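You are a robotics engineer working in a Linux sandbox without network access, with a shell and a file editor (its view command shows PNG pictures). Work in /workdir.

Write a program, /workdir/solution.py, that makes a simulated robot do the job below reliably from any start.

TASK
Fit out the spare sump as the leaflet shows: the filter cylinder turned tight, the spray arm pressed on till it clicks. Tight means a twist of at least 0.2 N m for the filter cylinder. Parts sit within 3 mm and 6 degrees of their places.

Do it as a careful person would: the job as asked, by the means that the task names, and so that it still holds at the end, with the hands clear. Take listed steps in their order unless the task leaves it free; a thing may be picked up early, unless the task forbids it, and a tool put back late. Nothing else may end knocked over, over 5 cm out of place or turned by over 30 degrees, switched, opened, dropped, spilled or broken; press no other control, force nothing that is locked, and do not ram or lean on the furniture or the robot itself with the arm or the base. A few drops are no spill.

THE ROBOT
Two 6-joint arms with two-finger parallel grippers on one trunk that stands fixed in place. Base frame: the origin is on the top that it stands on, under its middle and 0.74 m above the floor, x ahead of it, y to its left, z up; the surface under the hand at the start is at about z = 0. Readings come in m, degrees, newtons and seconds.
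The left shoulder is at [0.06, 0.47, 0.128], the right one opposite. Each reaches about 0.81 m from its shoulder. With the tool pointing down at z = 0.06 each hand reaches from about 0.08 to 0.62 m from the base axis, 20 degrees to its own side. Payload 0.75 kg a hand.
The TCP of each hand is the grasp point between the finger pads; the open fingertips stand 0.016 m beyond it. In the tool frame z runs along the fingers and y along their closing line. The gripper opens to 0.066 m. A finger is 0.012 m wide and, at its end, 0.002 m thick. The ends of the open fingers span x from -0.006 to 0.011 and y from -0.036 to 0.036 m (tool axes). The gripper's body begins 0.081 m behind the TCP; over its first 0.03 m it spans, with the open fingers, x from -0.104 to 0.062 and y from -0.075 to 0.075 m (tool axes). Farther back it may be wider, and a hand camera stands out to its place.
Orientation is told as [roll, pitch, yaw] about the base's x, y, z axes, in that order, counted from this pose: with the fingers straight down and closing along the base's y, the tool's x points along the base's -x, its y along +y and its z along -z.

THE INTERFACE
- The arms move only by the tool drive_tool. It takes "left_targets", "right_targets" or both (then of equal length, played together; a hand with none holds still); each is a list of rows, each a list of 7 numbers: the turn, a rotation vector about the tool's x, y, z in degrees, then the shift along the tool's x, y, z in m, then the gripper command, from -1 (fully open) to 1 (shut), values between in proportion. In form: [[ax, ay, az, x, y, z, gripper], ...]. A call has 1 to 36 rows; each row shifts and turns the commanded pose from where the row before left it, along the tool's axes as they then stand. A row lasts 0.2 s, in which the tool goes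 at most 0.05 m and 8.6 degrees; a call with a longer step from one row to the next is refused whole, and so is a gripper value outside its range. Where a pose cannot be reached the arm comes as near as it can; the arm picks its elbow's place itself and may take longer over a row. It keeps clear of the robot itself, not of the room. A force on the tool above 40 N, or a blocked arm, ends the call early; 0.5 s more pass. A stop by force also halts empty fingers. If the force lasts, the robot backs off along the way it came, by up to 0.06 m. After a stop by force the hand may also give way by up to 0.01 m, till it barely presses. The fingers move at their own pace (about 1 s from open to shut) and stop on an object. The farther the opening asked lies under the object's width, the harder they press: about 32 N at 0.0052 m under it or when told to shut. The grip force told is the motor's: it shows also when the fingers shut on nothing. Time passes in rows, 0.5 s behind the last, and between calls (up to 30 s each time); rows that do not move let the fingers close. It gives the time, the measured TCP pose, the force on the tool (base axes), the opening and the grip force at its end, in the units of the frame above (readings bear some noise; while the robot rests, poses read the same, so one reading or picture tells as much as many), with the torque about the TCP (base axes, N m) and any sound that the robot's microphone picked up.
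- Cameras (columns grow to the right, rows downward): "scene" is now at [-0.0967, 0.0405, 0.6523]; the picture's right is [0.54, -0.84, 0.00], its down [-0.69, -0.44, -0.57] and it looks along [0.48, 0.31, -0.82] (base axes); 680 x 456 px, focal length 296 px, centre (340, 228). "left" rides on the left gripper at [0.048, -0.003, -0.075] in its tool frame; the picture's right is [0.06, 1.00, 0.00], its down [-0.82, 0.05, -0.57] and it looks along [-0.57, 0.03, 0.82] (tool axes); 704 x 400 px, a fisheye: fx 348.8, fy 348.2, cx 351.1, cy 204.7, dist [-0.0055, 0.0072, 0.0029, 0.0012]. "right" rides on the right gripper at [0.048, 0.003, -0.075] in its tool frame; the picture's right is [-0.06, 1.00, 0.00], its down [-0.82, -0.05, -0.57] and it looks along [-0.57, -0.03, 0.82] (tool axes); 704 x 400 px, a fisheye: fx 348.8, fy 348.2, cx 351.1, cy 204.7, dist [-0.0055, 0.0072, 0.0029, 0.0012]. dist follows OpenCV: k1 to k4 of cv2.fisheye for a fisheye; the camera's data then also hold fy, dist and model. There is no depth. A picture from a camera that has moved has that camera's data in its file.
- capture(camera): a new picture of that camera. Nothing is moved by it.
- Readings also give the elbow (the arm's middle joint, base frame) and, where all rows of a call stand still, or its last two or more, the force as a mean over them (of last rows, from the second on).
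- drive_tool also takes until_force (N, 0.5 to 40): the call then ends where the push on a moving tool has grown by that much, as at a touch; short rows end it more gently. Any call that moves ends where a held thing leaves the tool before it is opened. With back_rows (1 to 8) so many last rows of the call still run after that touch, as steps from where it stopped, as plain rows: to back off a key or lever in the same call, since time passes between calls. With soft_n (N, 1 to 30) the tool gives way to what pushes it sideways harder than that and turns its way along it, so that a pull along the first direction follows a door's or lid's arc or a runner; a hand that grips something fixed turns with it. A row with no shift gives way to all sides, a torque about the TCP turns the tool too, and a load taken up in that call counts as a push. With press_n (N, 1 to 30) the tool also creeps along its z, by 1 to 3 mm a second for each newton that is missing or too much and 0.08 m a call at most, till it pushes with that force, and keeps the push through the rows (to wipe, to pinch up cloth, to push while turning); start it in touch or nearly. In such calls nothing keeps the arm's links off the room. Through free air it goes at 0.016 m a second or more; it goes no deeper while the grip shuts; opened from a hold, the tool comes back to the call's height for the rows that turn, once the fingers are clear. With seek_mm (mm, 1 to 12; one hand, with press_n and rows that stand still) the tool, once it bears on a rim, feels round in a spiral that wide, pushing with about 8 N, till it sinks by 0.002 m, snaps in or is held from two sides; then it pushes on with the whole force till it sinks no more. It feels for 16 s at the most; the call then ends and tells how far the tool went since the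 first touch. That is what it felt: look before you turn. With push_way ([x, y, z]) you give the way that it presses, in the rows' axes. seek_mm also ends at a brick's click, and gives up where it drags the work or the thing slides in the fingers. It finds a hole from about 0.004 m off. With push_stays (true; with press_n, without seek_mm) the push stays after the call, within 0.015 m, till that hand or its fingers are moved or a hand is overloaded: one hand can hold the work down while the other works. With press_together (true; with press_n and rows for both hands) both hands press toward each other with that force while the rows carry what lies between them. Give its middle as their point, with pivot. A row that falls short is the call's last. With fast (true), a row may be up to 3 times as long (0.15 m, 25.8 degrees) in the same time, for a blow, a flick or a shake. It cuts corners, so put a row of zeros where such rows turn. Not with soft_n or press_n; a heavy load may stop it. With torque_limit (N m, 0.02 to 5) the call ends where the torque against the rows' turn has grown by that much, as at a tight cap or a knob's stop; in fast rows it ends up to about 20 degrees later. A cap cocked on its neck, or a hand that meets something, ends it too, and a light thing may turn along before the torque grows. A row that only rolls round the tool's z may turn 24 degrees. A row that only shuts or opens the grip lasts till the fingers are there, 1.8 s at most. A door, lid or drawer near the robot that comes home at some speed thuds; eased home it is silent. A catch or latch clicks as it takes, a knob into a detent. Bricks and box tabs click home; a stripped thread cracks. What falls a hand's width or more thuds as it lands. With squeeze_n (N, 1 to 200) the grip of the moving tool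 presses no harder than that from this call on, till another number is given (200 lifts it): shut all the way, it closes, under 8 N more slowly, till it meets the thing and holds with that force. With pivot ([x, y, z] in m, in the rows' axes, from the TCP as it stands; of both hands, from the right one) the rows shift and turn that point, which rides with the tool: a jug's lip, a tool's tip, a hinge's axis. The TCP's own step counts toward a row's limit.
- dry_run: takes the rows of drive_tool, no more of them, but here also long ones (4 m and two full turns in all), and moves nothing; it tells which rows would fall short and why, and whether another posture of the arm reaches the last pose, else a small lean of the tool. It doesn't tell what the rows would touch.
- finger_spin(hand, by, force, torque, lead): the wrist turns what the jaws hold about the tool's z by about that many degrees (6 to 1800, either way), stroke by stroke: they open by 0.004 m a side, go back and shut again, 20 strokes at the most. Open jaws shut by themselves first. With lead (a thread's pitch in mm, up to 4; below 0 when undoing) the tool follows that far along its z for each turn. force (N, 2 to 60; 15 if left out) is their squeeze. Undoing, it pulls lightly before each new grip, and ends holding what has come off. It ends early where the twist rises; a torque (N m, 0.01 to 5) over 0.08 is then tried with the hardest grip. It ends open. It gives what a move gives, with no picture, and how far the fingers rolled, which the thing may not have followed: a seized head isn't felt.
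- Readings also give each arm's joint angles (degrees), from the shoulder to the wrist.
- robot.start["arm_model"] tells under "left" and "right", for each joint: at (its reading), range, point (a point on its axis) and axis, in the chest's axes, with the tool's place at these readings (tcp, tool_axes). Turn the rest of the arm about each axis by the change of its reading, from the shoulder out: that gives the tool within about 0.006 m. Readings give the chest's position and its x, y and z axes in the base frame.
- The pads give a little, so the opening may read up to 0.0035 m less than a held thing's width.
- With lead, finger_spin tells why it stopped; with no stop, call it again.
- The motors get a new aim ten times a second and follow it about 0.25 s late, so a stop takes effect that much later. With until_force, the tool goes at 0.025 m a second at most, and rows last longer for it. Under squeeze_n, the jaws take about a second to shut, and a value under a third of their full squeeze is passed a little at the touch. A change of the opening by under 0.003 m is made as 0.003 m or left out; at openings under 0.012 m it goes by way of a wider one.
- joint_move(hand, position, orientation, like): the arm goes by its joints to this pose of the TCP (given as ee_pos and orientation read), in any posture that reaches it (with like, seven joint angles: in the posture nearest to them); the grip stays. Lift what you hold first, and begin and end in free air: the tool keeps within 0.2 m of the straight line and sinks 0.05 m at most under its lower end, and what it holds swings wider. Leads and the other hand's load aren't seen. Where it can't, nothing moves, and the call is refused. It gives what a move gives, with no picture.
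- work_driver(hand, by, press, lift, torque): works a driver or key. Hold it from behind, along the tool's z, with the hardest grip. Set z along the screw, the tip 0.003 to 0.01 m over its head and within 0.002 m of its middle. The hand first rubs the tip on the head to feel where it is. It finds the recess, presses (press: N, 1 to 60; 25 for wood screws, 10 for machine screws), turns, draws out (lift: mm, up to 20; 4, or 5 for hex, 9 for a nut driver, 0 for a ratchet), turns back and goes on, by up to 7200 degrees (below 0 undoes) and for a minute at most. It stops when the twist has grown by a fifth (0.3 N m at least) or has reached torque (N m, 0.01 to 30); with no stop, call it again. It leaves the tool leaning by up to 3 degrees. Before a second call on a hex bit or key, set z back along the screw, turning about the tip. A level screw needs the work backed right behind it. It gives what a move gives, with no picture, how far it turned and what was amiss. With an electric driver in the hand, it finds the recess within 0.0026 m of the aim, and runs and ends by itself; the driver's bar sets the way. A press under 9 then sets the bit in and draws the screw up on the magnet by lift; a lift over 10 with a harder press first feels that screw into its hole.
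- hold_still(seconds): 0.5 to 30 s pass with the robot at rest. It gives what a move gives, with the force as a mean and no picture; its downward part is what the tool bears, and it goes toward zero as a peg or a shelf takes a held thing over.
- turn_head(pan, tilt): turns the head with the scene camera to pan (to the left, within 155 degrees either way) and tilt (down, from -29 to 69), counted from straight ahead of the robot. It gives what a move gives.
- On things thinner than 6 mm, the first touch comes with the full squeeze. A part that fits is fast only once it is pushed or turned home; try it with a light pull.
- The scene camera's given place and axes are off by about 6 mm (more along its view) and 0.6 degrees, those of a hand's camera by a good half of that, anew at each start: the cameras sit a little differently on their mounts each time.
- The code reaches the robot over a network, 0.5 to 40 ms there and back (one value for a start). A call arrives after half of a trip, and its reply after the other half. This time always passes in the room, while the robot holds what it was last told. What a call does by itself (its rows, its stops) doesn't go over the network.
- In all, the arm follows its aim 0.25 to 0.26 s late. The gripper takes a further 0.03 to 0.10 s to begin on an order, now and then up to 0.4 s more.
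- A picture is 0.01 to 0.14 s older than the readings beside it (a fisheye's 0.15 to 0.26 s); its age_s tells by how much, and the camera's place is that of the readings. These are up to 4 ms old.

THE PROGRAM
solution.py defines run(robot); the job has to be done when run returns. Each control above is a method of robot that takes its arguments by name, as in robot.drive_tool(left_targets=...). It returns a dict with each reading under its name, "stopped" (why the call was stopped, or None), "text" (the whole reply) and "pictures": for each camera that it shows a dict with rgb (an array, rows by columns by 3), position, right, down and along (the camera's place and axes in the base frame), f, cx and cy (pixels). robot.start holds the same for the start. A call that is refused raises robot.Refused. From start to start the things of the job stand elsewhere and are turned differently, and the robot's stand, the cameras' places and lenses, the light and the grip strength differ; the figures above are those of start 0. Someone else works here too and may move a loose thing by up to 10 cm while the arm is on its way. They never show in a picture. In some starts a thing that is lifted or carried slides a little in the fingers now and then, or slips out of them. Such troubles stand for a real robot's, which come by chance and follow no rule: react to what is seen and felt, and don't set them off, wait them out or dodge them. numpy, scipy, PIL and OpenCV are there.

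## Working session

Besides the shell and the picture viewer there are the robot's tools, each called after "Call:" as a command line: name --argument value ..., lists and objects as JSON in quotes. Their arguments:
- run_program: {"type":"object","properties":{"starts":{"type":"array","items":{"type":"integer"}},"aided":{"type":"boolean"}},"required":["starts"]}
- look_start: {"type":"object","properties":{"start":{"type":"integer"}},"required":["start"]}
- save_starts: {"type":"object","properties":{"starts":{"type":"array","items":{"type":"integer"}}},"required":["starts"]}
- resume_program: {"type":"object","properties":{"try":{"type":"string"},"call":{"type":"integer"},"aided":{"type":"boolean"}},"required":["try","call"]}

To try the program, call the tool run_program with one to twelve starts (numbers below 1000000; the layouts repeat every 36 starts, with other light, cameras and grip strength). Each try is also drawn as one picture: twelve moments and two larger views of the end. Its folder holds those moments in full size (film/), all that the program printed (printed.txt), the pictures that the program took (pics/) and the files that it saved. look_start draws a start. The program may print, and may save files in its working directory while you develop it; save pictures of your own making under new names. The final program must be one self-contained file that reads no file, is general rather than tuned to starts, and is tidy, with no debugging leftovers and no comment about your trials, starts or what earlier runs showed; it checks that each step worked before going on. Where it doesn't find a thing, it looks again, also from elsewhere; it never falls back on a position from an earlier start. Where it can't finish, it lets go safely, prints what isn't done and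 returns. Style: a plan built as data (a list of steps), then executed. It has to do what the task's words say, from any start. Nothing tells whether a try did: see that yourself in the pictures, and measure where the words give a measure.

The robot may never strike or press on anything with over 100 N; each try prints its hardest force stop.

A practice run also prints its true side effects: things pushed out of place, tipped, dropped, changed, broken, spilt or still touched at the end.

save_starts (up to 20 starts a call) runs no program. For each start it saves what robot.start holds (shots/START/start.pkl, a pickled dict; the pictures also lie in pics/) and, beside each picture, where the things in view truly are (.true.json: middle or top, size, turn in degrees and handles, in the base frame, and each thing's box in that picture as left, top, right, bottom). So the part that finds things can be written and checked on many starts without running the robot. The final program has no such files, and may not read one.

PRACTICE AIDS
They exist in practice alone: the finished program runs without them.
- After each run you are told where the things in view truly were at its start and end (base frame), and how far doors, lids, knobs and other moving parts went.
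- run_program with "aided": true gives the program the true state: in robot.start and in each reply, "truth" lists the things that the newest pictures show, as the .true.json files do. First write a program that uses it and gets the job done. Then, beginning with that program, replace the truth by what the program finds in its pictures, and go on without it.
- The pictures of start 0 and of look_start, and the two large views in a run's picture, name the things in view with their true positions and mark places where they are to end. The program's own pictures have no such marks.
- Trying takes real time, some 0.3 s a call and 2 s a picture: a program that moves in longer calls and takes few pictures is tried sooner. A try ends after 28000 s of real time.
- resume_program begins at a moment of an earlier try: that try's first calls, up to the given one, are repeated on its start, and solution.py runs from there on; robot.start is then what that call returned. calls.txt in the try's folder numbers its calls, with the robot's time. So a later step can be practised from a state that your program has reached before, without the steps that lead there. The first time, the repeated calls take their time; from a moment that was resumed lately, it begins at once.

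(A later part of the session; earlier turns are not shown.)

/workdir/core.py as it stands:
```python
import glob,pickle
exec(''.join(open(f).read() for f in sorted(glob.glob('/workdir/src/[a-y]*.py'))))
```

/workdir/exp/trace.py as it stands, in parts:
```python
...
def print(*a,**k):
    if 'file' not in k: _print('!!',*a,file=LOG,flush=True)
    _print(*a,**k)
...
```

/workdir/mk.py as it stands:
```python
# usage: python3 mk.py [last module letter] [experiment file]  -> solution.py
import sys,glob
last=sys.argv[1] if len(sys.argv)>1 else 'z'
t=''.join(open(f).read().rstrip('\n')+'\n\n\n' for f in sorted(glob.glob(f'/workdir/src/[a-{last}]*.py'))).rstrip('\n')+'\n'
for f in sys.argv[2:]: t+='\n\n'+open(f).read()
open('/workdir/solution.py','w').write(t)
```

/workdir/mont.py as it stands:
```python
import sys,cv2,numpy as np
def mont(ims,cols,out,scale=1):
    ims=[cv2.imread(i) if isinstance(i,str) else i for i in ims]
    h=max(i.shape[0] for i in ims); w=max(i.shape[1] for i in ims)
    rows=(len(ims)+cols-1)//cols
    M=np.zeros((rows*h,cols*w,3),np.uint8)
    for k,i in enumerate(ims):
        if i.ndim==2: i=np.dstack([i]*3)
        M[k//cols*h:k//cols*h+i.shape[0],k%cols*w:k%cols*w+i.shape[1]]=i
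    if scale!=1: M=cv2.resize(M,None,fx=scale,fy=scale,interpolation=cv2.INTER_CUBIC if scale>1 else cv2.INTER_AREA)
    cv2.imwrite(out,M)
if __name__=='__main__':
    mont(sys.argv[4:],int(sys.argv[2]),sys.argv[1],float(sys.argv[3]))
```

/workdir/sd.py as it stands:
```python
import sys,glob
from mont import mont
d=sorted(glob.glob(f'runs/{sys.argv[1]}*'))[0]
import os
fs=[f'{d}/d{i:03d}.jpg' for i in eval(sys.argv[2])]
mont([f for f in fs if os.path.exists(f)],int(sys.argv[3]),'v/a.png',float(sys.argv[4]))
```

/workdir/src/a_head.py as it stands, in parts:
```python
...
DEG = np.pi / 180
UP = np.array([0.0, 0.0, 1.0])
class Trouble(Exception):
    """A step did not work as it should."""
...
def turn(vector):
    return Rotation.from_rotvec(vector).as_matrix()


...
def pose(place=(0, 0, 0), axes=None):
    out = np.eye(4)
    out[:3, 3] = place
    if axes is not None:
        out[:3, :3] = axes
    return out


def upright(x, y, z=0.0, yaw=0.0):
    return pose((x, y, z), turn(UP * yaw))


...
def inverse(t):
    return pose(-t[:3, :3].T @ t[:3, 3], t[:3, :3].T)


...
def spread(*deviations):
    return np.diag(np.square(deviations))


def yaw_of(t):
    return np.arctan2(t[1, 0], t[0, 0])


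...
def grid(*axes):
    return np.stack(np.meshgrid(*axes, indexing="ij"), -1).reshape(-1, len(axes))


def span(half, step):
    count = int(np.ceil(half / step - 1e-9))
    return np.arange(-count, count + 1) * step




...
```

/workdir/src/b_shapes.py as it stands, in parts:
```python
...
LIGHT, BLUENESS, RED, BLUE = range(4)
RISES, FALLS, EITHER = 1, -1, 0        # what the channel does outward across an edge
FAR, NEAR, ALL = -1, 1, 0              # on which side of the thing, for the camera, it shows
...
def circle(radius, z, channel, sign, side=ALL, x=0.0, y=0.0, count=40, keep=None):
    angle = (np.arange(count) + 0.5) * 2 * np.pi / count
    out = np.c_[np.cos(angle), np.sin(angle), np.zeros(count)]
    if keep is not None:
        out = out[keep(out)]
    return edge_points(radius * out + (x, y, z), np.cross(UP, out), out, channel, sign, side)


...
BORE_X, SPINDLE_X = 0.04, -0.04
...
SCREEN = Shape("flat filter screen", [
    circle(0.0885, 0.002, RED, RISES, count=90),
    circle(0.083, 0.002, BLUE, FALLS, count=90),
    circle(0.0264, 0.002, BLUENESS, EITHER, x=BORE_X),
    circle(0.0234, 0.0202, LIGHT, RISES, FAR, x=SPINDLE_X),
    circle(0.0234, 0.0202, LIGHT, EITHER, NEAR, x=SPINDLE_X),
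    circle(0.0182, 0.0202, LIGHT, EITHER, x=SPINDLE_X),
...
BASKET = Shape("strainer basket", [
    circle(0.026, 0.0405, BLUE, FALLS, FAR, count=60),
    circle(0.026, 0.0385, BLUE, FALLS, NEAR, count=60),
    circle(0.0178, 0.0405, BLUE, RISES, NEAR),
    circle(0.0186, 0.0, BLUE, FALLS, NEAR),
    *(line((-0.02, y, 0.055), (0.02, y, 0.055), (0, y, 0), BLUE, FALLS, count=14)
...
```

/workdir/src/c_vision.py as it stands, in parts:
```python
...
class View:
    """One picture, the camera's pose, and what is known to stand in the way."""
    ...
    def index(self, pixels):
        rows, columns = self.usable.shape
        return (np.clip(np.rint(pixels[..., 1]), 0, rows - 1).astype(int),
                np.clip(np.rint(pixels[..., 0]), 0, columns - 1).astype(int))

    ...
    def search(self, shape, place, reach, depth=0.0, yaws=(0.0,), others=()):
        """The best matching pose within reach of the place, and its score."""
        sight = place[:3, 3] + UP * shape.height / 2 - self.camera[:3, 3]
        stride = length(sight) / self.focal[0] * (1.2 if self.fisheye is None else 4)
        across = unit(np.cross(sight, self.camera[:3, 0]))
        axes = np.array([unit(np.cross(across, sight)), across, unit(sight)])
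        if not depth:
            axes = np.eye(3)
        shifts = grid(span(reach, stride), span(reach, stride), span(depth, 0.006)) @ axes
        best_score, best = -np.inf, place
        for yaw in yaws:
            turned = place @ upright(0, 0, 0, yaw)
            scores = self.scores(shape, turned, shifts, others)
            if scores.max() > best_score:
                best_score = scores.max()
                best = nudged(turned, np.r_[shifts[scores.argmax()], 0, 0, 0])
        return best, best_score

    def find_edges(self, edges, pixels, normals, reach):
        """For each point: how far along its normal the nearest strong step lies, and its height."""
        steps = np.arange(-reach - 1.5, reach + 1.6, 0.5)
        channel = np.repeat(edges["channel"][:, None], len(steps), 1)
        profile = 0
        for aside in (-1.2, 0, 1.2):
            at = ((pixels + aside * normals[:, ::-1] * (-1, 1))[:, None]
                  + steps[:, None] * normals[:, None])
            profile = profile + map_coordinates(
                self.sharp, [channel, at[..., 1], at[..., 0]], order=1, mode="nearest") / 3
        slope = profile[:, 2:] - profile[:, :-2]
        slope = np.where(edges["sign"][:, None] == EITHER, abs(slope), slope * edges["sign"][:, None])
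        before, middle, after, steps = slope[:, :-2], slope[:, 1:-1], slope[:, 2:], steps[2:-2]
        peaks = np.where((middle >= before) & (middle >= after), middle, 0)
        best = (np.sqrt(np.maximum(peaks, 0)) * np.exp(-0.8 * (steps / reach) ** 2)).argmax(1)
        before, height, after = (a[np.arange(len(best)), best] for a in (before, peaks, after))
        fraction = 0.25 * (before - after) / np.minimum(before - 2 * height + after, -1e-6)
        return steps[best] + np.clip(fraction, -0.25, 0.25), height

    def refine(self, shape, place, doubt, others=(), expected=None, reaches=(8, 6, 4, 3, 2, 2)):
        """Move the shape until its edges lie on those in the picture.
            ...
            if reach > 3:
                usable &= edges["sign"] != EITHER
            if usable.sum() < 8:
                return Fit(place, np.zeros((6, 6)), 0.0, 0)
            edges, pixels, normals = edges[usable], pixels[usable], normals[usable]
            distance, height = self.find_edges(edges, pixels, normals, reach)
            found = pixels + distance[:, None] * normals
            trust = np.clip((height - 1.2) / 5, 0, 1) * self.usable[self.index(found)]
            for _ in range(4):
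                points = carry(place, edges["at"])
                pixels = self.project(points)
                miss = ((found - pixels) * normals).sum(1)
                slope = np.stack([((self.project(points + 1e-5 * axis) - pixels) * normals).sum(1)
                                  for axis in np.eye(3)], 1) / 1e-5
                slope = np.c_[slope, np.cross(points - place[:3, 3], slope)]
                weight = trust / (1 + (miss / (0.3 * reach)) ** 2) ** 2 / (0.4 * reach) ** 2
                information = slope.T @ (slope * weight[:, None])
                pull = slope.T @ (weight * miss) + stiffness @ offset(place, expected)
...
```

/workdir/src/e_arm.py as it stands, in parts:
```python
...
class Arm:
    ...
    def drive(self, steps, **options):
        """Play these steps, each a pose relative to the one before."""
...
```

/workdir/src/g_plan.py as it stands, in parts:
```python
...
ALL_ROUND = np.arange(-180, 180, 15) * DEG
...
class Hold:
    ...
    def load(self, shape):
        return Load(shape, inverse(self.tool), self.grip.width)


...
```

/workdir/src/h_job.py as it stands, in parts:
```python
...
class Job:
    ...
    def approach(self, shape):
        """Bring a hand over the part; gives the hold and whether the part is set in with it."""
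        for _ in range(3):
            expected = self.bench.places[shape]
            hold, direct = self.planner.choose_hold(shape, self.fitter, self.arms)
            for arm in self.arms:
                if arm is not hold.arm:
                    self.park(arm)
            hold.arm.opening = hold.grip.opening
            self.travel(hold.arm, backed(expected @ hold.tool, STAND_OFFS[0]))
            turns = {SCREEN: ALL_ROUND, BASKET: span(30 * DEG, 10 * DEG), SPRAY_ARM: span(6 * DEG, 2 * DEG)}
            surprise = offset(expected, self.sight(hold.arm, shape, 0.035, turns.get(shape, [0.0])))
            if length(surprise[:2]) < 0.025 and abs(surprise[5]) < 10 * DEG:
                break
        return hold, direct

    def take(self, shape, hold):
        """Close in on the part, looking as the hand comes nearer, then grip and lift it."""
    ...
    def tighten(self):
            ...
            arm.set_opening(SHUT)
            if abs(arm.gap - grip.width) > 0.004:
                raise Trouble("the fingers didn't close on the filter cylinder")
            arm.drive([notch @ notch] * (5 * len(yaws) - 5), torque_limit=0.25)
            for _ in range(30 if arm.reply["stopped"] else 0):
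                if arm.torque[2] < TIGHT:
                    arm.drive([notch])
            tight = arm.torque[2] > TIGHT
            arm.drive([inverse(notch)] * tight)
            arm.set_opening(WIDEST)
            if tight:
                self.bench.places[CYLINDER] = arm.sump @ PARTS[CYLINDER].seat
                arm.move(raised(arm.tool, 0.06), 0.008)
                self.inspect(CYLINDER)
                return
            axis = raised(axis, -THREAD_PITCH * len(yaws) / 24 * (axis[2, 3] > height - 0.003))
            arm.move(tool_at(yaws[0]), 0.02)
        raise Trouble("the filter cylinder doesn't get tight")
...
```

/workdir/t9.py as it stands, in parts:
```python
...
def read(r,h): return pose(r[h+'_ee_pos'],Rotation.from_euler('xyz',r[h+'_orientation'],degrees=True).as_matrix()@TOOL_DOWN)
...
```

```bash
cd /workdir && sed -n 18,32p runs/018_start2/calls.txt | cut -c1-400; python3 - <<'E'
import pickle,numpy as np
s=pickle.load(open('shots/2/start.pkl','rb'))
for k,v in s['arm_model']['right'].items(): print(k,v)
E
ls runs/018_start2 | head -30
```

```text
18 40.8 s capture
19 43.4 s drive_tool
20 44.4 s hold_still
21 44.5 s capture
22 53.1 s drive_tool
23 58.6 s drive_tool
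24 59.6 s hold_still
25 59.7 s capture
26 61.1 s drive_tool
27 62.1 s hold_still
28 62.1 s capture
29 63.0 s drive_tool
30 64.0 s hold_still
31 64.0 s capture
32 64.9 s drive_tool
at [6.24, -15.24, 0.0, 91.23, -0.25, 105.0, 6.1]
range [[-175.0, 175.0], [-104.0, 70.0], [0.0, 0.0], [2.0, 178.0], [-175.0, 175.0], [-105.0, 126.0], [-175.0, 175.0]]
point [[0.06, -0.47, -0.048], [0.06, -0.47, 0.0], [0.06, -0.47, 0.0], [0.0387, -0.4723, 0.3051], [0.2316, -0.4512, 0.3536], [0.3281, -0.4407, 0.3778], [0.3263, -0.4413, 0.2731]]
axis [[0.0, 0.0, 1.0], [-0.1086, 0.9941, 0.0], [0.0, 0.0, 0.0], [-0.1086, 0.9941, 0.0], [0.9645, 0.1054, 0.2422], [-0.1076, 0.9942, -0.0042], [-0.0166, -0.006, -0.9998]]
slides [False, False, False, False, False, False, False]
tcp [0.3248, -0.4419, 0.1781]
tool_axes [[-0.9999, -0.0004, 0.0158], [-0.0005, 1.0, -0.006], [-0.0158, -0.006, -0.9999]]
calls.txt
d000.jpg
d001.jpg
d002.jpg
d003.jpg
d004.jpg
d005.jpg
d006.jpg
d007.jpg
d008.jpg
d009.jpg
d010.jpg
d011.jpg
d012.jpg
d013.jpg
d014.jpg
d015.jpg
d016.jpg
d017.jpg
d018.jpg
d019.jpg
d020.jpg
d021.jpg
d022.jpg
d023.jpg
d024.jpg
d025.jpg
d026.jpg
d027.jpg
d028.jpg
```

```bash
cd /workdir && python3 sd.py 018 "[3,4,5,8,9,13]" 2 1.0
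```

```text
(no output)
```

View /workdir/v/a.png

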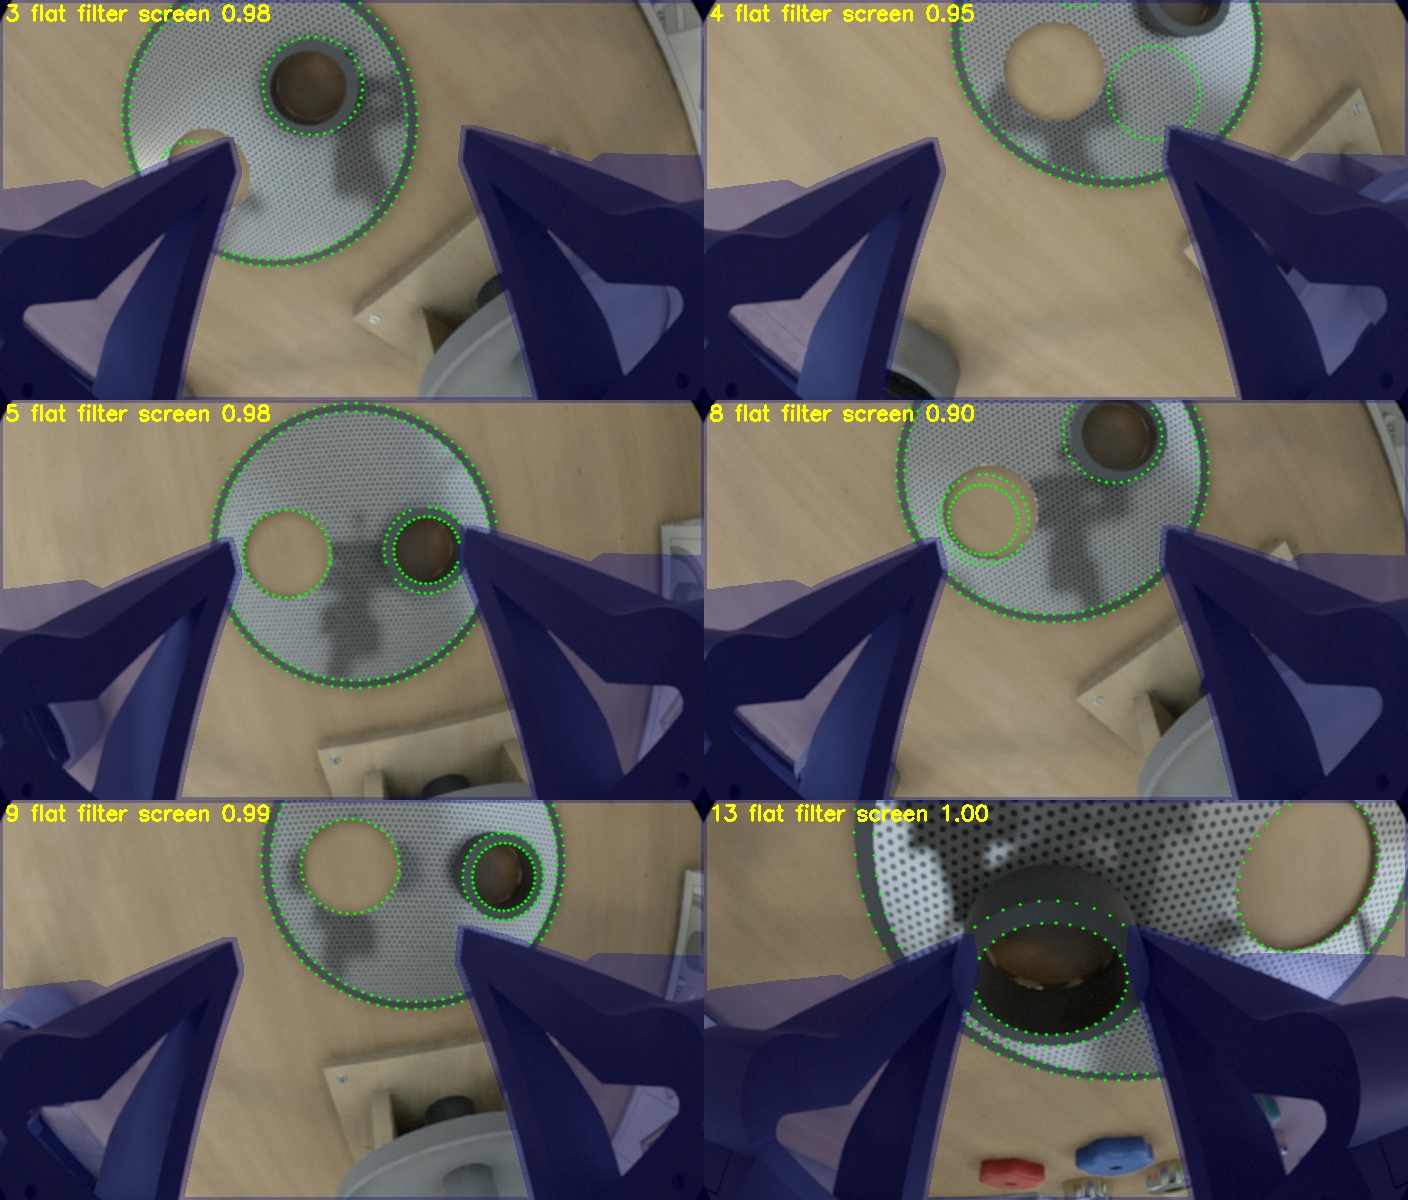

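```bash
cd /workdir && cat fitsio.py && python3 - <<'E'
import re
p='src/b_shapes.py'; s=open(p).read()
s=s.replace("""    circle(0.0264, 0.002, BLUENESS, EITHER, x=BORE_X),
    circle(0.0234, 0.0202, LIGHT, RISES, FAR, x=SPINDLE_X),
""","""    circle(0.0264, 0.002, BLUENESS, RISES, x=BORE_X),
    circle(0.0234, 0.0202, LIGHT, RISES, FAR, x=SPINDLE_X),
    circle(0.0234, 0.002, LIGHT, RISES, NEAR, x=SPINDLE_X),
""")
open(p,'w').write(s)
p='src/c_vision.py'; s=open(p).read()
old=s[s.index("        shifts = grid(span(reach, stride), span(reach, stride), span(depth, 0.006)) @ axes"):s.index("    def find_edges")]
new='''
        def best(middle, reach, depth, yaws):
            shifts = grid(span(reach, stride), span(reach, stride), span(depth, 0.006)) @ axes
            places = [pose(middle[:3, 3], place[:3, :3] @ turn(UP * yaw)) for yaw in yaws]
            scores = np.array([self.scores(shape, turned, shifts, others) for turned in places])
            which, shift = np.unravel_index(scores.argmax(), scores.shape)
            return pose(shifts[shift]) @ places[which], scores.max()

        found = best(place, reach, depth, yaws[::len(yaws) // 8 + 1])
        return found if len(yaws) < 8 else best(found[0], stride, 0.0, yaws)

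'''
s=s.replace(old,new)
open(p,'w').write(s)
p='src/h_job.py'; s=open(p).read()
s=s.replace("arm.drive([inverse(notch)] * tight)\n","arm.drive([inverse(notch)] * int(tight))\n")
s=s.replace("turns = {SCREEN: ALL_ROUND, BASKET: span(30 * DEG, 10 * DEG),","turns = {SCREEN: span(np.pi, 3 * DEG), BASKET: span(np.pi / 2, 5 * DEG),")
s=s.replace("""                break
        return hold, direct
""","""                return hold, direct
        raise Trouble(f"the {shape.name} is never where it is expected")
""").replace("""        for _ in range(3):
            expected = self.bench""","""        for _ in range(4):
            expected = self.bench""")
open(p,'w').write(s)
E
cat > t17.py <<'E'
from core import *
from fitsio import *
import time
F=pickle.load(open('runs/018_start2/fits.pkl','rb'))
for i in (3,4,5,8,9,10):
    tag,rgb,cam,foc,cen,fish,us,items=F[i]
    v=View(dict(rgb=rgb,right=cam[:3,0],down=cam[:3,1],along=cam[:3,2],position=cam[:3,3],f=foc[0],fy=foc[1],cx=cen[0]+.5,cy=cen[1]+.5,dist=fish,model='fisheye'))
    v.usable=np.unpackbits(us)[:v.usable.size].reshape(v.usable.shape)>0
    p=items[0][1]; g=upright(p[0,3]+.02,p[1,3]-.01,0,0)
    t=time.time(); r,sc=v.search(SCREEN,g,.035,.008,span(np.pi,3*DEG)); 
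    f=v.refine(SCREEN,r,spread(.02,.02,.003,DEG,DEG,.3))
    print(i,np.degrees(yaw_of(r)).round(),round(sc,2),round(time.time()-t,2),np.degrees(yaw_of(f.pose)).round(1),f.support,f.count)
E
export OMP_NUM_THREADS=1 OPENBLAS_NUM_THREADS=1; timeout 100 python3 t17.py
```

```text
from core import *
SH={s.name:s for s in (SUMP,SCREEN,CYLINDER,BASKET,RING,SPRAY_ARM)}
def load(run):
    out=[]
    for tag,rgb,cam,f,c,fe,us,items in pickle.load(open(sorted(glob.glob(f'runs/{run}*'))[0]+'/fits.pkl','rb')):
        v=View(dict(rgb=rgb,right=cam[:3,0],down=cam[:3,1],along=cam[:3,2],position=cam[:3,3],f=f[0],fy=f[1],cx=c[0]+.5,cy=c[1]+.5,dist=fe,model='fisheye' if fe is not None else None))
        v.usable=np.unpackbits(us)[:v.usable.size].reshape(v.usable.shape).astype(bool)
        out.append((tag,v,[(SH[n],p,[(SH[o],q) for o,q in ot]) for n,p,ot in items]))
    return out
3 171.0 0.77 0.53 171.1 0.8813559322033898 196
4 171.0 0.73 0.44 171.2 0.8571428571428571 150
5 171.0 0.84 0.41 171.2 0.9579439252336449 243
8 168.0 0.78 0.45 171.4 0.9401197604790419 194
9 171.0 0.81 0.4 171.1 0.9497206703910615 224
10 171.0 0.77 0.48 171.2 0.9411764705882353 213
```

```bash
cd /workdir && sed -i 's/\[(SH\[o\],q) for o,q in ot\]/[(SH.get(o,LEAFLET),q) for o,q in ot]/; s/^SH=.*/SH={s.name:s for s in (SUMP,SCREEN,CYLINDER,BASKET,RING,SPRAY_ARM,LEAFLET)}/' fitsio.py && python3 mk.py z exp/trace.py
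```

```text
(no output)
```

Call:
run_program --starts '[2]' --aided true

```text
start 2: the program ran to its end; ended at 793 s after 633 calls; force stops 0; side effects: none; picture: runs/019_start2/film.png
truly, at the start (base frame, m): flat filter screen middle [0.289, 0.066, 0.011], turned 171.0 degrees; bearing ring middle [0.275, -0.395, 0.006], turned -15.0 degrees; strainer basket middle [0.365, -0.492, 0.028], turned -73.0 degrees; short spray arm middle [0.36, -0.323, 0.013], turned -1.0 degrees; filter cylinder middle [0.45, -0.415, 0.034], turned -75.0 degrees; thumb nut middle [0.26, -0.651, 0.124], turned -90.0 degrees; leaflet middle [0.618, 0.525, 0.133], turned -90.0 degrees; scrap tray middle [0.26, -0.537, 0.013], turned -92.0 degrees; chrome cover middle [0.385, 0.31, 0.011], turned 90.0 degrees; stem cap middle [0.24, 0.465, 0.008], turned 90.0 degrees; chrome cover middle [0.465, 0.307, 0.011], turned 90.0 degrees; pump housing middle [0.247, -0.705, 0.111], turned -90.0 degrees; chrome cover middle [0.305, 0.307, 0.011], turned 90.0 degrees; thumb nut middle [0.26, -0.759, 0.124], turned -90.0 degrees; blue handwheel middle [0.406, 0.222, 0.008], turned -90.0 degrees; green handwheel middle [0.32, 0.222, 0.008], turned -56.0 degrees
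truly, at the end (base frame, m): flat filter screen middle [0.32, -0.164, 0.083], turned -90.0 degrees; bearing ring middle [0.32, -0.125, 0.122], turned 136.0 degrees; strainer basket middle [0.321, -0.205, 0.083], turned -92.0 degrees; short spray arm middle [0.32, -0.125, 0.141], turned 89.0 degrees; filter cylinder middle [0.32, -0.205, 0.058], turned -50.0 degrees; thumb nut middle [0.26, -0.651, 0.124], turned -90.0 degrees; pump housing middle [0.247, -0.705, 0.111], turned -90.0 degrees; thumb nut middle [0.26, -0.759, 0.124], turned -90.0 degrees; scrap tray middle [0.26, -0.537, 0.013], turned -92.0 degrees; stem cap middle [0.24, 0.465, 0.008], turned 90.0 degrees; leaflet middle [0.514, -0.705, 0.133], turned -90.0 degrees; chrome cover middle [0.305, 0.307, 0.011], turned 90.0 degrees; chrome cover middle [0.385, 0.31, 0.011], turned 90.0 degrees; leaflet middle [0.618, 0.525, 0.133], turned -90.0 degrees; chrome cover middle [0.465, 0.307, 0.011], turned 90.0 degrees; scaled impeller middle [0.245, -0.85, 0.012], turned -70.0 degrees
Trouble as I try to set the strainer basket into the cylinder: the strainer basket doesn't go in.
The sump is fitted out.
```

```bash
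cd /workdir && awk '/fit strainer/{f=1} f' runs/019_start2/log.txt | grep -v "^      ->" | cut -c1-210 | head -150
```

```text
== #155 21s fit strainer basket
 #155 HOLD strainer basket right direct=True w0.0106 z0.051 yaw110 tilt-0 cost0.0 at [ 346.8 -472.1    0. ] z[0. 0.] yaw110.0
  #155 route right n14 to [ 346. -469.  159.] worst 0.0
    d30 #158 r basket 0.88 n49 [ 1.  -2.2  1.4 -0.1  0.   5. ]  T([0.365, -0.492, 0.028], -73.0, 0)
== #158 23s take strainer basket
    d31 #161 r basket 0.90 n80 [-0.1  1.4  0.8 -0.  -0.2 -0.7]  T([0.365, -0.492, 0.028], -73.0, 0)
    d32 #164 r basket 0.80 n65 [-0.1  0.   0.6 -0.1  0.   0.3]  T([0.365, -0.492, 0.028], -73.0, 0)
   #171 settle(7) [ 0.2  0.3  1.2  0.2 -0.3  0.4]
   #174 settle(1) [-0.6  0.  -1.3 -0.   0.2  0. ]
   #175 open 0.0 0.0106 F [ 0.8 -1.   2.7] [ 0.05 -0.04  0.01] [ 357.2 -476.7   58.2] z[-0.3 -0.1] yaw-70.4
    d33 #177 r basket 0.84 n46 [-0.5 -0.1  0.5 -0.  -0.1  1.1]  T([0.365, -0.492, 0.028], -72.0, 0)
== #178 24s set_in
  #178 route right n13 to [ 305. -192.  175.] worst 0.2
    d34 #181 r basket 0.72 n43 [ 0.1 -2.3  1.3 -2.  -0.  -0.6]  T([0.31, -0.214, 0.123], -90.0, 10)
    d35 #181 r basket 0.72 n43 [ 0.1 -2.3  1.3 -2.  -0.  -0.6]  T([0.31, -0.214, 0.123], -90.0, 10)
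    load slide [ 2.4  0.  -1.2 -0.1  2.   0.7] gap 0.011
    d36 #181 sump 1.00 n82 [ 0.4 -0.2 -0.3 -0.1 -0.1 -0. ] 
    d37 #184 r basket 0.66 n39 [-0.   0.8 -0.1  1.   0.  -0. ]  T([0.323, -0.205, 0.133], -91.0, 5)
    d38 #184 r basket 0.66 n39 [-0.   0.8 -0.1  1.   0.  -0. ]  T([0.323, -0.205, 0.133], -91.0, 5)
    load slide [-0.8  0.   0.2 -0.  -1.   0. ] gap 0.011
    d39 #184 sump 1.00 n77 [ 0.4 -0.3 -0.4 -0.1 -0.1  0. ] 
   #186 settle(1) [ 0.1 -0.5 -0.5  0.  -0.   0.1]
   #188 lower 6 from 151.9 False [ 305.2 -191.4  144.8] z[-0.1  2. ] yaw-88.5 F [1.2 1.5 2.1] [0.5 0.1] foot 88.1  T([0.321, -0.205, 0.116], -91.0, 5)
   #197 lower 46 from 144.8 True [ 304.6 -190.5  114.5] z[-0.   2.3] yaw-88.4 F [-1.5  0.7  9.5]  foot 57.8  T([0.32, -0.204, 0.085], -90.0, 4)
   #206 settle(8) [ 1.3  0.9 -0.7  0.2 -0.2 -0.1]
   #208 lower 6 from 151.7 False [ 304.8 -192.   145.5] z[0.1 2.1] yaw-88.7 F [0.9 1.1 2.1] [ 0.1 -0.5] foot 88.8  T([0.32, -0.206, 0.116], -91.0, 4)
   #217 lower 46 from 145.5 True [ 305.2 -190.6  114.2] z[0.1 2. ] yaw-88.8 F [-3.3 -1.9  9.6]  foot 57.5  T([0.32, -0.204, 0.085], -91.0, 4)
   #221 settle(3) [ 0.1 -0.3 -0.5 -0.2  0.3 -0. ]
   #223 lower 6 from 152.0 False [ 305.7 -191.   143.6] z[-0.1  2. ] yaw-88.6 F [2.2 1.7 1.5] [-0.2  0.5] foot 86.9  T([0.321, -0.205, 0.114], -91.0, 4)
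   #232 lower 46 from 143.6 True [ 305.2 -190.9  113.9] z[0.3 2.4] yaw-88.5 F [-1.   0.3 10.9]  foot 57.2  T([0.321, -0.204, 0.085], -91.0, 4)
   #236 settle(3) [ 0.2 -0.2 -0.3 -0.1  0.3  0.3]
   #238 lower 6 from 152.1 False [ 306.  -189.7  144.4] z[-0.2  2.1] yaw-88.6 F [ 0.1 -0.2  1.3] [0.7 0.8] foot 87.7  T([0.321, -0.203, 0.115], -91.0, 4)
   #247 lower 46 from 144.4 True [ 305.7 -190.8  113.9] z[-0.1  1.9] yaw-88.8 F [-3.9 -3.3 12.5]  foot 57.2  T([0.321, -0.204, 0.085], -91.0, 4)
   #249 settle(1) [-0.4  0.5 -0.2 -0.1  0.2  0.3]
   #251 lower 6 from 152.2 False [ 304.2 -190.2  145.8] z[-0.1  1.9] yaw-88.8 F [-0.2 -0.5 -0.1] [0.  0.3] foot 89.1  T([0.319, -0.204, 0.117], -91.0, 4)
   #260 lower 46 from 145.8 True [ 305.9 -190.8  114. ] z[-0.2  1.5] yaw-89.1 F [-1.9 -1.8  7.8]  foot 57.3  T([0.321, -0.204, 0.085], -91.0, 4)
   #262 settle(1) [ 0.1  0.3  0.3  0.1 -0.  -0.2]
   #264 lower 6 from 152.7 False [ 304.6 -191.8  146.6] z[0.1 1.9] yaw-88.6 F [-0.2  0.4  1.5] [ 1.  -0.4] foot 89.9  T([0.32, -0.205, 0.117], -91.0, 3)
   #273 lower 46 from 146.6 True [ 305.7 -190.7  114.1] z[-0.   1.6] yaw-88.8 F [-2.2 -0.8  7.8]  foot 57.4  T([0.321, -0.204, 0.085], -91.0, 4)
   #275 settle(1) [-0.  -0.2  0.6  0.1  0.1  0.2]
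   #277 lower 6 from 153.0 False [ 304.9 -192.9  147.1] z[-0.3  1.9] yaw-89.0 F [-1.2 -0.1  0. ] [ 0.8 -0.4] foot 90.4  T([0.32, -0.206, 0.118], -91.0, 3)
   #287 lower 46 from 147.1 True [ 305.7 -191.6  113.5] z[-0.1  2.4] yaw-88.9 F [-3.1  0.7 11.3]  foot 56.8  T([0.321, -0.205, 0.084], -91.0, 3)
   #290 settle(2) [-0.1  0.   1.2 -0.1 -0.  -0.1]
   #293 lower 6 from 153.6 False [ 305.  -192.9  144.1] z[-0.3  1.9] yaw-88.4 F [1.5 2.5 2. ] [-0.4 -0.4] foot 87.5  T([0.32, -0.206, 0.115], -90.0, 2)
   #302 lower 46 from 144.1 True [ 305.1 -192.2  113.3] z[0.1 2.2] yaw-88.0 F [-0.7  0.5  7.3]  foot 56.6  T([0.32, -0.205, 0.084], -90.0, 2)
   #306 settle(3) [-0.  -0.2 -0.2 -0.2  0.3 -0.1]
   #309 lower 6 from 152.2 False [ 306.2 -191.1  143.5] z[-0.4  1.8] yaw-88.3 F [-0.2  0.3  1.8] [-0.9  0.4] foot 86.8  T([0.321, -0.204, 0.114], -90.0, 2)
   #317 lower 46 from 143.5 True [ 306.1 -191.4  113.3] z[-0.7  1.4] yaw-88.4 F [-3.2 -1.   7.7]  foot 56.7  T([0.321, -0.204, 0.084], -90.0, 2)
   #324 settle(6) [-0.3 -0.4 -0.8 -0.2  0.2 -0.2]
   #326 lower 6 from 151.6 True [ 308.2 -189.8  147.5] z[0.2 2.3] yaw-89.0 F [ 1.1  0.  10.3] [1.5 0.3] foot 90.8  T([0.324, -0.203, 0.118], -91.0, 1)
   #333 settle(6) [-0.7 -0.1 -0.8 -0.   0.1 -0. ]
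   #335 lower 6 from 151.6 False [ 306.4 -189.1  145.3] z[-0.1  1.8] yaw-88.9 F [0.3 0.4 1.4] [0.9 0.1] foot 88.6  T([0.322, -0.202, 0.116], -91.0, 2)
   #344 lower 46 from 145.3 True [ 306.  -191.2  113. ] z[-0.6  1.8] yaw-89.3 F [-5.6 -5.4 12.2]  foot 56.3  T([0.321, -0.204, 0.084], -91.0, 2)
   #350 settle(5) [ 0.5  0.5  0.8  0.3 -0.2  0.2]
   #352 lower 6 from 153.2 False [ 304.2 -188.6  146.9] z[-0.2  2. ] yaw-88.3 F [0.2 0.3 1.4] [0.1 0.6] foot 90.2  T([0.319, -0.201, 0.118], -90.0, 2)
   #361 lower 46 from 146.9 True [ 305.7 -191.2  113.3] z[-0.2  1.5] yaw-88.6 F [-1.7 -2.6  8.6]  foot 56.6  T([0.321, -0.204, 0.084], -91.0, 2)
   #363 settle(1) [-0.3 -0.6  0.4 -0.2  0.1 -0.1]
   #366 lower 6 from 152.8 False [ 303.7 -190.   145.8] z[-0.   1.9] yaw-88.7 F [-0.1  0.8  1.2] [0.9 0.1] foot 89.1  T([0.319, -0.203, 0.116], -91.0, 2)
   #375 lower 46 from 145.8 True [ 305.8 -191.   113.3] z[-0.1  1.6] yaw-89.2 F [-1.7 -2.8  9.5]  foot 56.6  T([0.321, -0.204, 0.084], -91.0, 2)
   #378 settle(2) [-0.2 -0.   1.   0.1  0.1  0.3]
   #380 lower 6 from 153.4 False [ 302.8 -191.6  146.4] z[-0.1  1.7] yaw-88.7 F [ 1.4 -0.2  1.1] [ 0.4 -0.1] foot 89.8  T([0.318, -0.205, 0.117], -91.0, 2)
   #389 lower 46 from 146.4 True [ 304.6 -190.9  113.2] z[0.1 1.5] yaw-89.1 F [-0.6 -1.8  8.1]  foot 56.5  T([0.32, -0.204, 0.084], -91.0, 2)
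   #396 settle(6) [-0.4  0.4  0.3  0.3  0.1 -0.1]
   #398 lower 6 from 152.7 False [ 303.5 -193.6  146.3] z[-0.   1.5] yaw-88.5 F [1.4 0.7 1.6] [ 0.7 -0.8] foot 89.6  T([0.319, -0.207, 0.117], -91.0, 2)
   #407 lower 46 from 146.3 True [ 304.9 -191.7  113.3] z[0.3 1.6] yaw-88.5 F [-0.1  0.2  7.3]  foot 56.6  T([0.32, -0.205, 0.084], -90.0, 2)
   #411 settle(3) [ 0.2 -0.6  0.4 -0.  -0.2 -0.2]
   #413 lower 6 from 152.8 False [ 304.1 -193.4  143.6] z[-0.2  2. ] yaw-88.4 F [1.6 0.3 1.4] [0.  0.4] foot 86.9  T([0.319, -0.206, 0.115], -90.0, 1)
   #422 lower 46 from 143.6 True [ 305.8 -191.9  112.9] z[-0.  2.] yaw-88.4 F [-0.2 -1.2  9.5]  foot 56.2  T([0.321, -0.204, 0.084], -90.0, 1)
   #426 settle(3) [ 0.5 -0.  -0.1  0.1  0.2 -0. ]
   #428 lower 6 from 152.3 False [ 306.1 -193.6  145. ] z[-0.1  1.8] yaw-88.7 F [ 1.1 -0.5  1.5] [0.5 0.1] foot 88.3  T([0.321, -0.206, 0.116], -91.0, 1)
   #437 lower 46 from 145.0 True [ 306.3 -192.   112.7] z[-0.1  1.9] yaw-88.8 F [-3.1 -1.4 10.2]  foot 56.0  T([0.321, -0.205, 0.084], -91.0, 1)
   #441 settle(3) [ 0.2  0.   1.1  0.3 -0.   0.2]
   #443 lower 6 from 153.5 False [ 306.8 -192.7  146.9] z[-0.1  2.1] yaw-88.5 F [0.6 0.3 2.2] [0.  0.2] foot 90.2  T([0.322, -0.205, 0.118], -91.0, 1)
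   #452 lower 46 from 146.9 True [ 306.3 -192.6  112.9] z[-0.3  2. ] yaw-88.6 F [-2.6 -1.8  8.9]  foot 56.2  T([0.321, -0.205, 0.083], -91.0, 1)
!! Trouble as I try to set the strainer basket into the cylinder: the strainer basket doesn't go in.
== #454 25s recover
== #454 25s put_down
 SPOT [ 120. -220.    0.] z[0. 0.] yaw90.0
  #454 route right n13 to [ 120. -216.   97.] worst 0.1
   #460 lower 30 from 68.1 True [ 120.7 -214.2   56.6] z[-0.   2.6] yaw-90.3 F [ 0.1 -2.7 16.3] [0.7 2.1] foot -0.2  T([0.134, -0.219, 0.028], -92.0, 0)
   #462 open 0.022600000000000002 0.0228 F [ 0.9  1.7 -0.3] [-0.02  0.01  0.07] [ 119.7 -214.1   56.5] z[0.1 2.6] yaw-90.4
== #463 27s fit strainer basket
 #463 HOLD strainer basket right direct=True w0.0106 z0.051 yaw90 tilt-0 cost0.0 at [ 120.9 -217.2    0. ] z[0. 0.] yaw90.2
  #463 route right n2 to [ 121. -214.  159.] worst 0.0
    d40 #466 r basket 0.97 n89 [ 1.5  0.3 -0.7 -0.1 -0.2 -0.8]  T([0.134, -0.219, 0.028], -92.0, 0)
== #466 29s take strainer basket
    d41 #469 r basket 0.97 n84 [ 0.3 -0.  -0.9 -0.1 -0.3  0.1]  T([0.134, -0.219, 0.028], -92.0, 0)
    d42 #472 r basket 0.95 n75 [ 0.2  1.2 -1.1 -0.2 -0.4 -0.1]  T([0.134, -0.219, 0.028], -92.0, 0)
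   #476 settle(4) [ 0.3 -0.2  0.1 -0.1  0.1  0.1]
   #478 settle(0) [ 0.1  0.6  0.   0.1 -0.1  0.1]
   #479 open 0.0 0.0106 F [-0.4  1.3  4.9] [-0.09  0.09 -0.04] [ 120.8 -213.2   57.4] z[ 0.4 -0.1] yaw-90.8
    d43 #481 r basket 0.84 n47 [ 0.5 -0.1 -1.  -0.  -0.1  0.7]  T([0.135, -0.219, 0.028], -93.0, 0)
== #482 29s set_in
  #482 route right n12 to [ 305. -191.  175.] worst 0.1
    d44 #485 r basket 0.81 n47 [ 0.1 -1.3 -0.7 -1.8 -0.1  0.6]  T([0.315, -0.194, 0.159], -90.0, 2)
    d45 #485 r basket 0.81 n47 [ 0.1 -1.3 -0.7 -1.8 -0.1  0.6]  T([0.315, -0.194, 0.159], -90.0, 2)
    load slide [ 1.3 -0.   0.6  0.   1.8 -0.6] gap 0.0106
    d46 #485 sump 1.00 n67 [ 0.6  0.4 -0.4  0.1 -0.1 -0. ] 
    d47 #488 r basket 0.79 n46 [ 0.  -1.3 -0.8 -1.8 -0.1  0.7]  T([0.321, -0.204, 0.134], -91.0, 0)
    d48 #488 r basket 0.79 n46 [ 0.  -1.3 -0.8 -1.8 -0.1  0.7]  T([0.321, -0.204, 0.134], -91.0, 0)
    load slide [ 1.3 -0.   0.8  0.1  1.8 -0.7] gap 0.0106
    d49 #488 sump 1.00 n76 [ 0.2 -0.1 -0.2 -0.  -0.1 -0. ] 
   #491 settle(2) [-0.3 -0.1 -0.6 -0.1  0.1  0.1]
   #493 lower 6 from 154.4 False [ 305.8 -191.   148.7] z[0.3 1.7] yaw-89.6 F [0.7 1.9 1.4] [0.6 0.7] foot 89.5  T([0.321, -0.203, 0.118], -92.0, 2)
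   #503 lower 46 from 148.7 True [ 306.5 -192.9  114. ] z[0.2 1.5] yaw-89.9 F [-4.4 -1.7 11.3]  foot 54.8  T([0.321, -0.205, 0.084], -92.0, 1)
   #505 open 0.022600000000000002 0.0228 F [-0.1  0.7 -0.1] [-0.05  0.06  0.  ] [ 307.9 -192.4  114.3] z[0.5 1.8] yaw-90.0
    d50 #508 sump 1.00 n91 [ 0.2 -0.2  0.   0.  -0.  -0. ] 
    d51 #508 r basket 0.86 n79 [ 0.7 -0.7  0.7  0.4  0.7 -0.5]  T([0.321, -0.205, 0.083], -92.0, 0)
  INSPECT strainer basket [40.5  0.6 55.6] z[0.4 0.8] yaw179.4
== #508 30s fit bearing ring
 #508 HOLD bearing ring right direct=True w0.0365 z0.01 yaw105 tilt-0 cost0.0 at [ 260.4 -379.5    0. ] z[0. 0.] yaw0.0
  #508 route right n8 to [ 260. -377.  118.] worst 0.0
    d52 #511 ing ring 0.78 n49 [-0.4  0.4  0.7 -0.1  0.  -2.4]  T([0.275, -0.395, 0.006], -15.0, 0)
== #511 37s take bearing ring
    d53 #514 ing ring 0.51 n34 [-0.5 -0.3  0.3 -0.1 -0.   0.3]  T([0.275, -0.395, 0.006], -15.0, 0)
    d54 #517 ing ring 0.51 n35 [ 0.2 -0.5  1.  -0.   0.  -5.2]  T([0.275, -0.395, 0.006], -15.0, 0)
   #521 settle(4) [-0.2 -0.3  0.  -0.2  0.2 -0.1]
   #523 settle(0) [ 1.4 -0.6 -0.1 -0.1 -0.3 -0.4]
   #524 open 0.0 0.0369 F [1.2 0.7 7.2] [-0.18  0.18  0.  ] [ 266.  -384.2   18.4] z[ 0.2 -0.2] yaw-74.8
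    d55 #526 ing ring 0.45 n26 [-0.6  0.6  0.3 -0.   0.   0.8]  T([0.276, -0.395, 0.006], -15.0, 0)
== #527 37s set_in
  #527 route right n44 to [ 302. -118.  188.] worst 0.2
    d56 #531 ing ring 0.81 n46 [ 0.1  0.2  1.5  1.7 -0.4 -0. ]  T([0.309, -0.128, 0.165], 139.0, 3)
    d57 #531 ing ring 0.81 n46 [ 0.1  0.2  1.5  1.7 -0.4 -0. ]  T([0.309, -0.128, 0.165], 139.0, 3)
    load slide [ 0.1  0.1 -1.5 -0.1  1.7  0. ] gap 0.0369
    d58 #531 sump 0.80 n61 [ 0.3  0.6 -0.1 -0.1  0.1  0. ] 
    d59 #534 ing ring 0.66 n38 [-0.1 -0.3 -0.3 -2.3  0.5  0. ]  T([0.32, -0.125, 0.162], 137.0, 2)
    d60 #534 ing ring 0.66 n38 [-0.1 -0.3 -0.3 -2.3  0.5  0. ]  T([0.32, -0.125, 0.162], 137.0, 2)
    load slide [-0.3 -0.   0.3 -0.  -2.4 -0. ] gap 0.0369
    d61 #534 sump 0.74 n56 [-0.1  0.7  0.2  0.4  0.3 -0.1] 
   #536 settle(1) [0.2 0.1 0.3 0.1 0.  0.4]
   #538 lower 6 from 166.3 False [ 302.9 -118.   161.3] z[-0.7 -1.1] yaw75.8 F [-0.1  0.6  2.9] [ 0.5 -0.6] foot 144.8  T([0.32, -0.127, 0.15], 136.0, 1)
   #546 lower 37 from 161.3 True [ 302.8 -116.6  134.1] z[-0.7 -0.9] yaw75.7 F [-2.3 -0.4 12.4]  foot 117.6  T([0.32, -0.125, 0.122], 136.0, 1)
   #548 open 0.0489 0.0486 F [-1.2 -0.7  1.2] [ 0.01  0.07 -0.03] [ 305.1 -118.1  132.4] z[-0.8 -1. ] yaw75.4
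    d62 #551 sump 0.82 n79 [ 0.3  0.5 -0.2 -0.1 -0.   0. ] 
    d63 #551 ing ring 0.65 n28 [ 0.1 -0.1 -1.7 -0.3  0.6  0. ]  T([0.32, -0.125, 0.122], 136.0, 0)
  INSPECT bearing ring [-39.3  -0.1 116.1] z[-0.2  0.6] yaw-121.1
== #551 38s fit spray arm
 #551 HOLD spray arm right direct=True w0.0483 z0.012 yaw159 tilt6 cost0.2 at [ 347.2 -307.8    0. ] z[0. 0.] yaw-1.0
  #551 route right n54 to [ 355. -311.  120.] worst 0.0
    d64 #555 pray arm 0.93 n107 [-0.3 -0.6 -0.1  0.  -0.1 -0.3]  T([0.36, -0.323, 0.013], -1.0, 0)
== #555 40s take spray arm
    d65 #558 pray arm 0.82 n108 [-0.1  1.  -0.3 -0.1  0.   0.1]  T([0.36, -0.323, 0.013], -1.0, 0)
    d66 #561 pray arm 0.84 n104 [-0.  -0.2 -0.2 -0.1 -0.  -0. ]  T([0.36, -0.323, 0.013], -1.0, 0)
   #563 settle(2) [-0.1  0.2 -1.1  0.1  0.1  0.1]
   #565 settle(0) [ 0.8 -1.2 -0.5 -0.1 -0.1 -0.3]
   #566 open 0.0 0.0483 F [1.7 1.2 3.9] [-0.2   0.14  0.04] [ 346.7 -312.3   18.4] z[-5.9  1.7] yaw-19.4
    d67 #568 pray arm 0.79 n84 [ 0.9 -0.2 -0.3  0.1  0.1  0.1]  T([0.359, -0.324, 0.013], -1.0, 0)
== #569 40s set_in
  #569 route right n61 to [ 302. -116.  189.] worst 0.1
```

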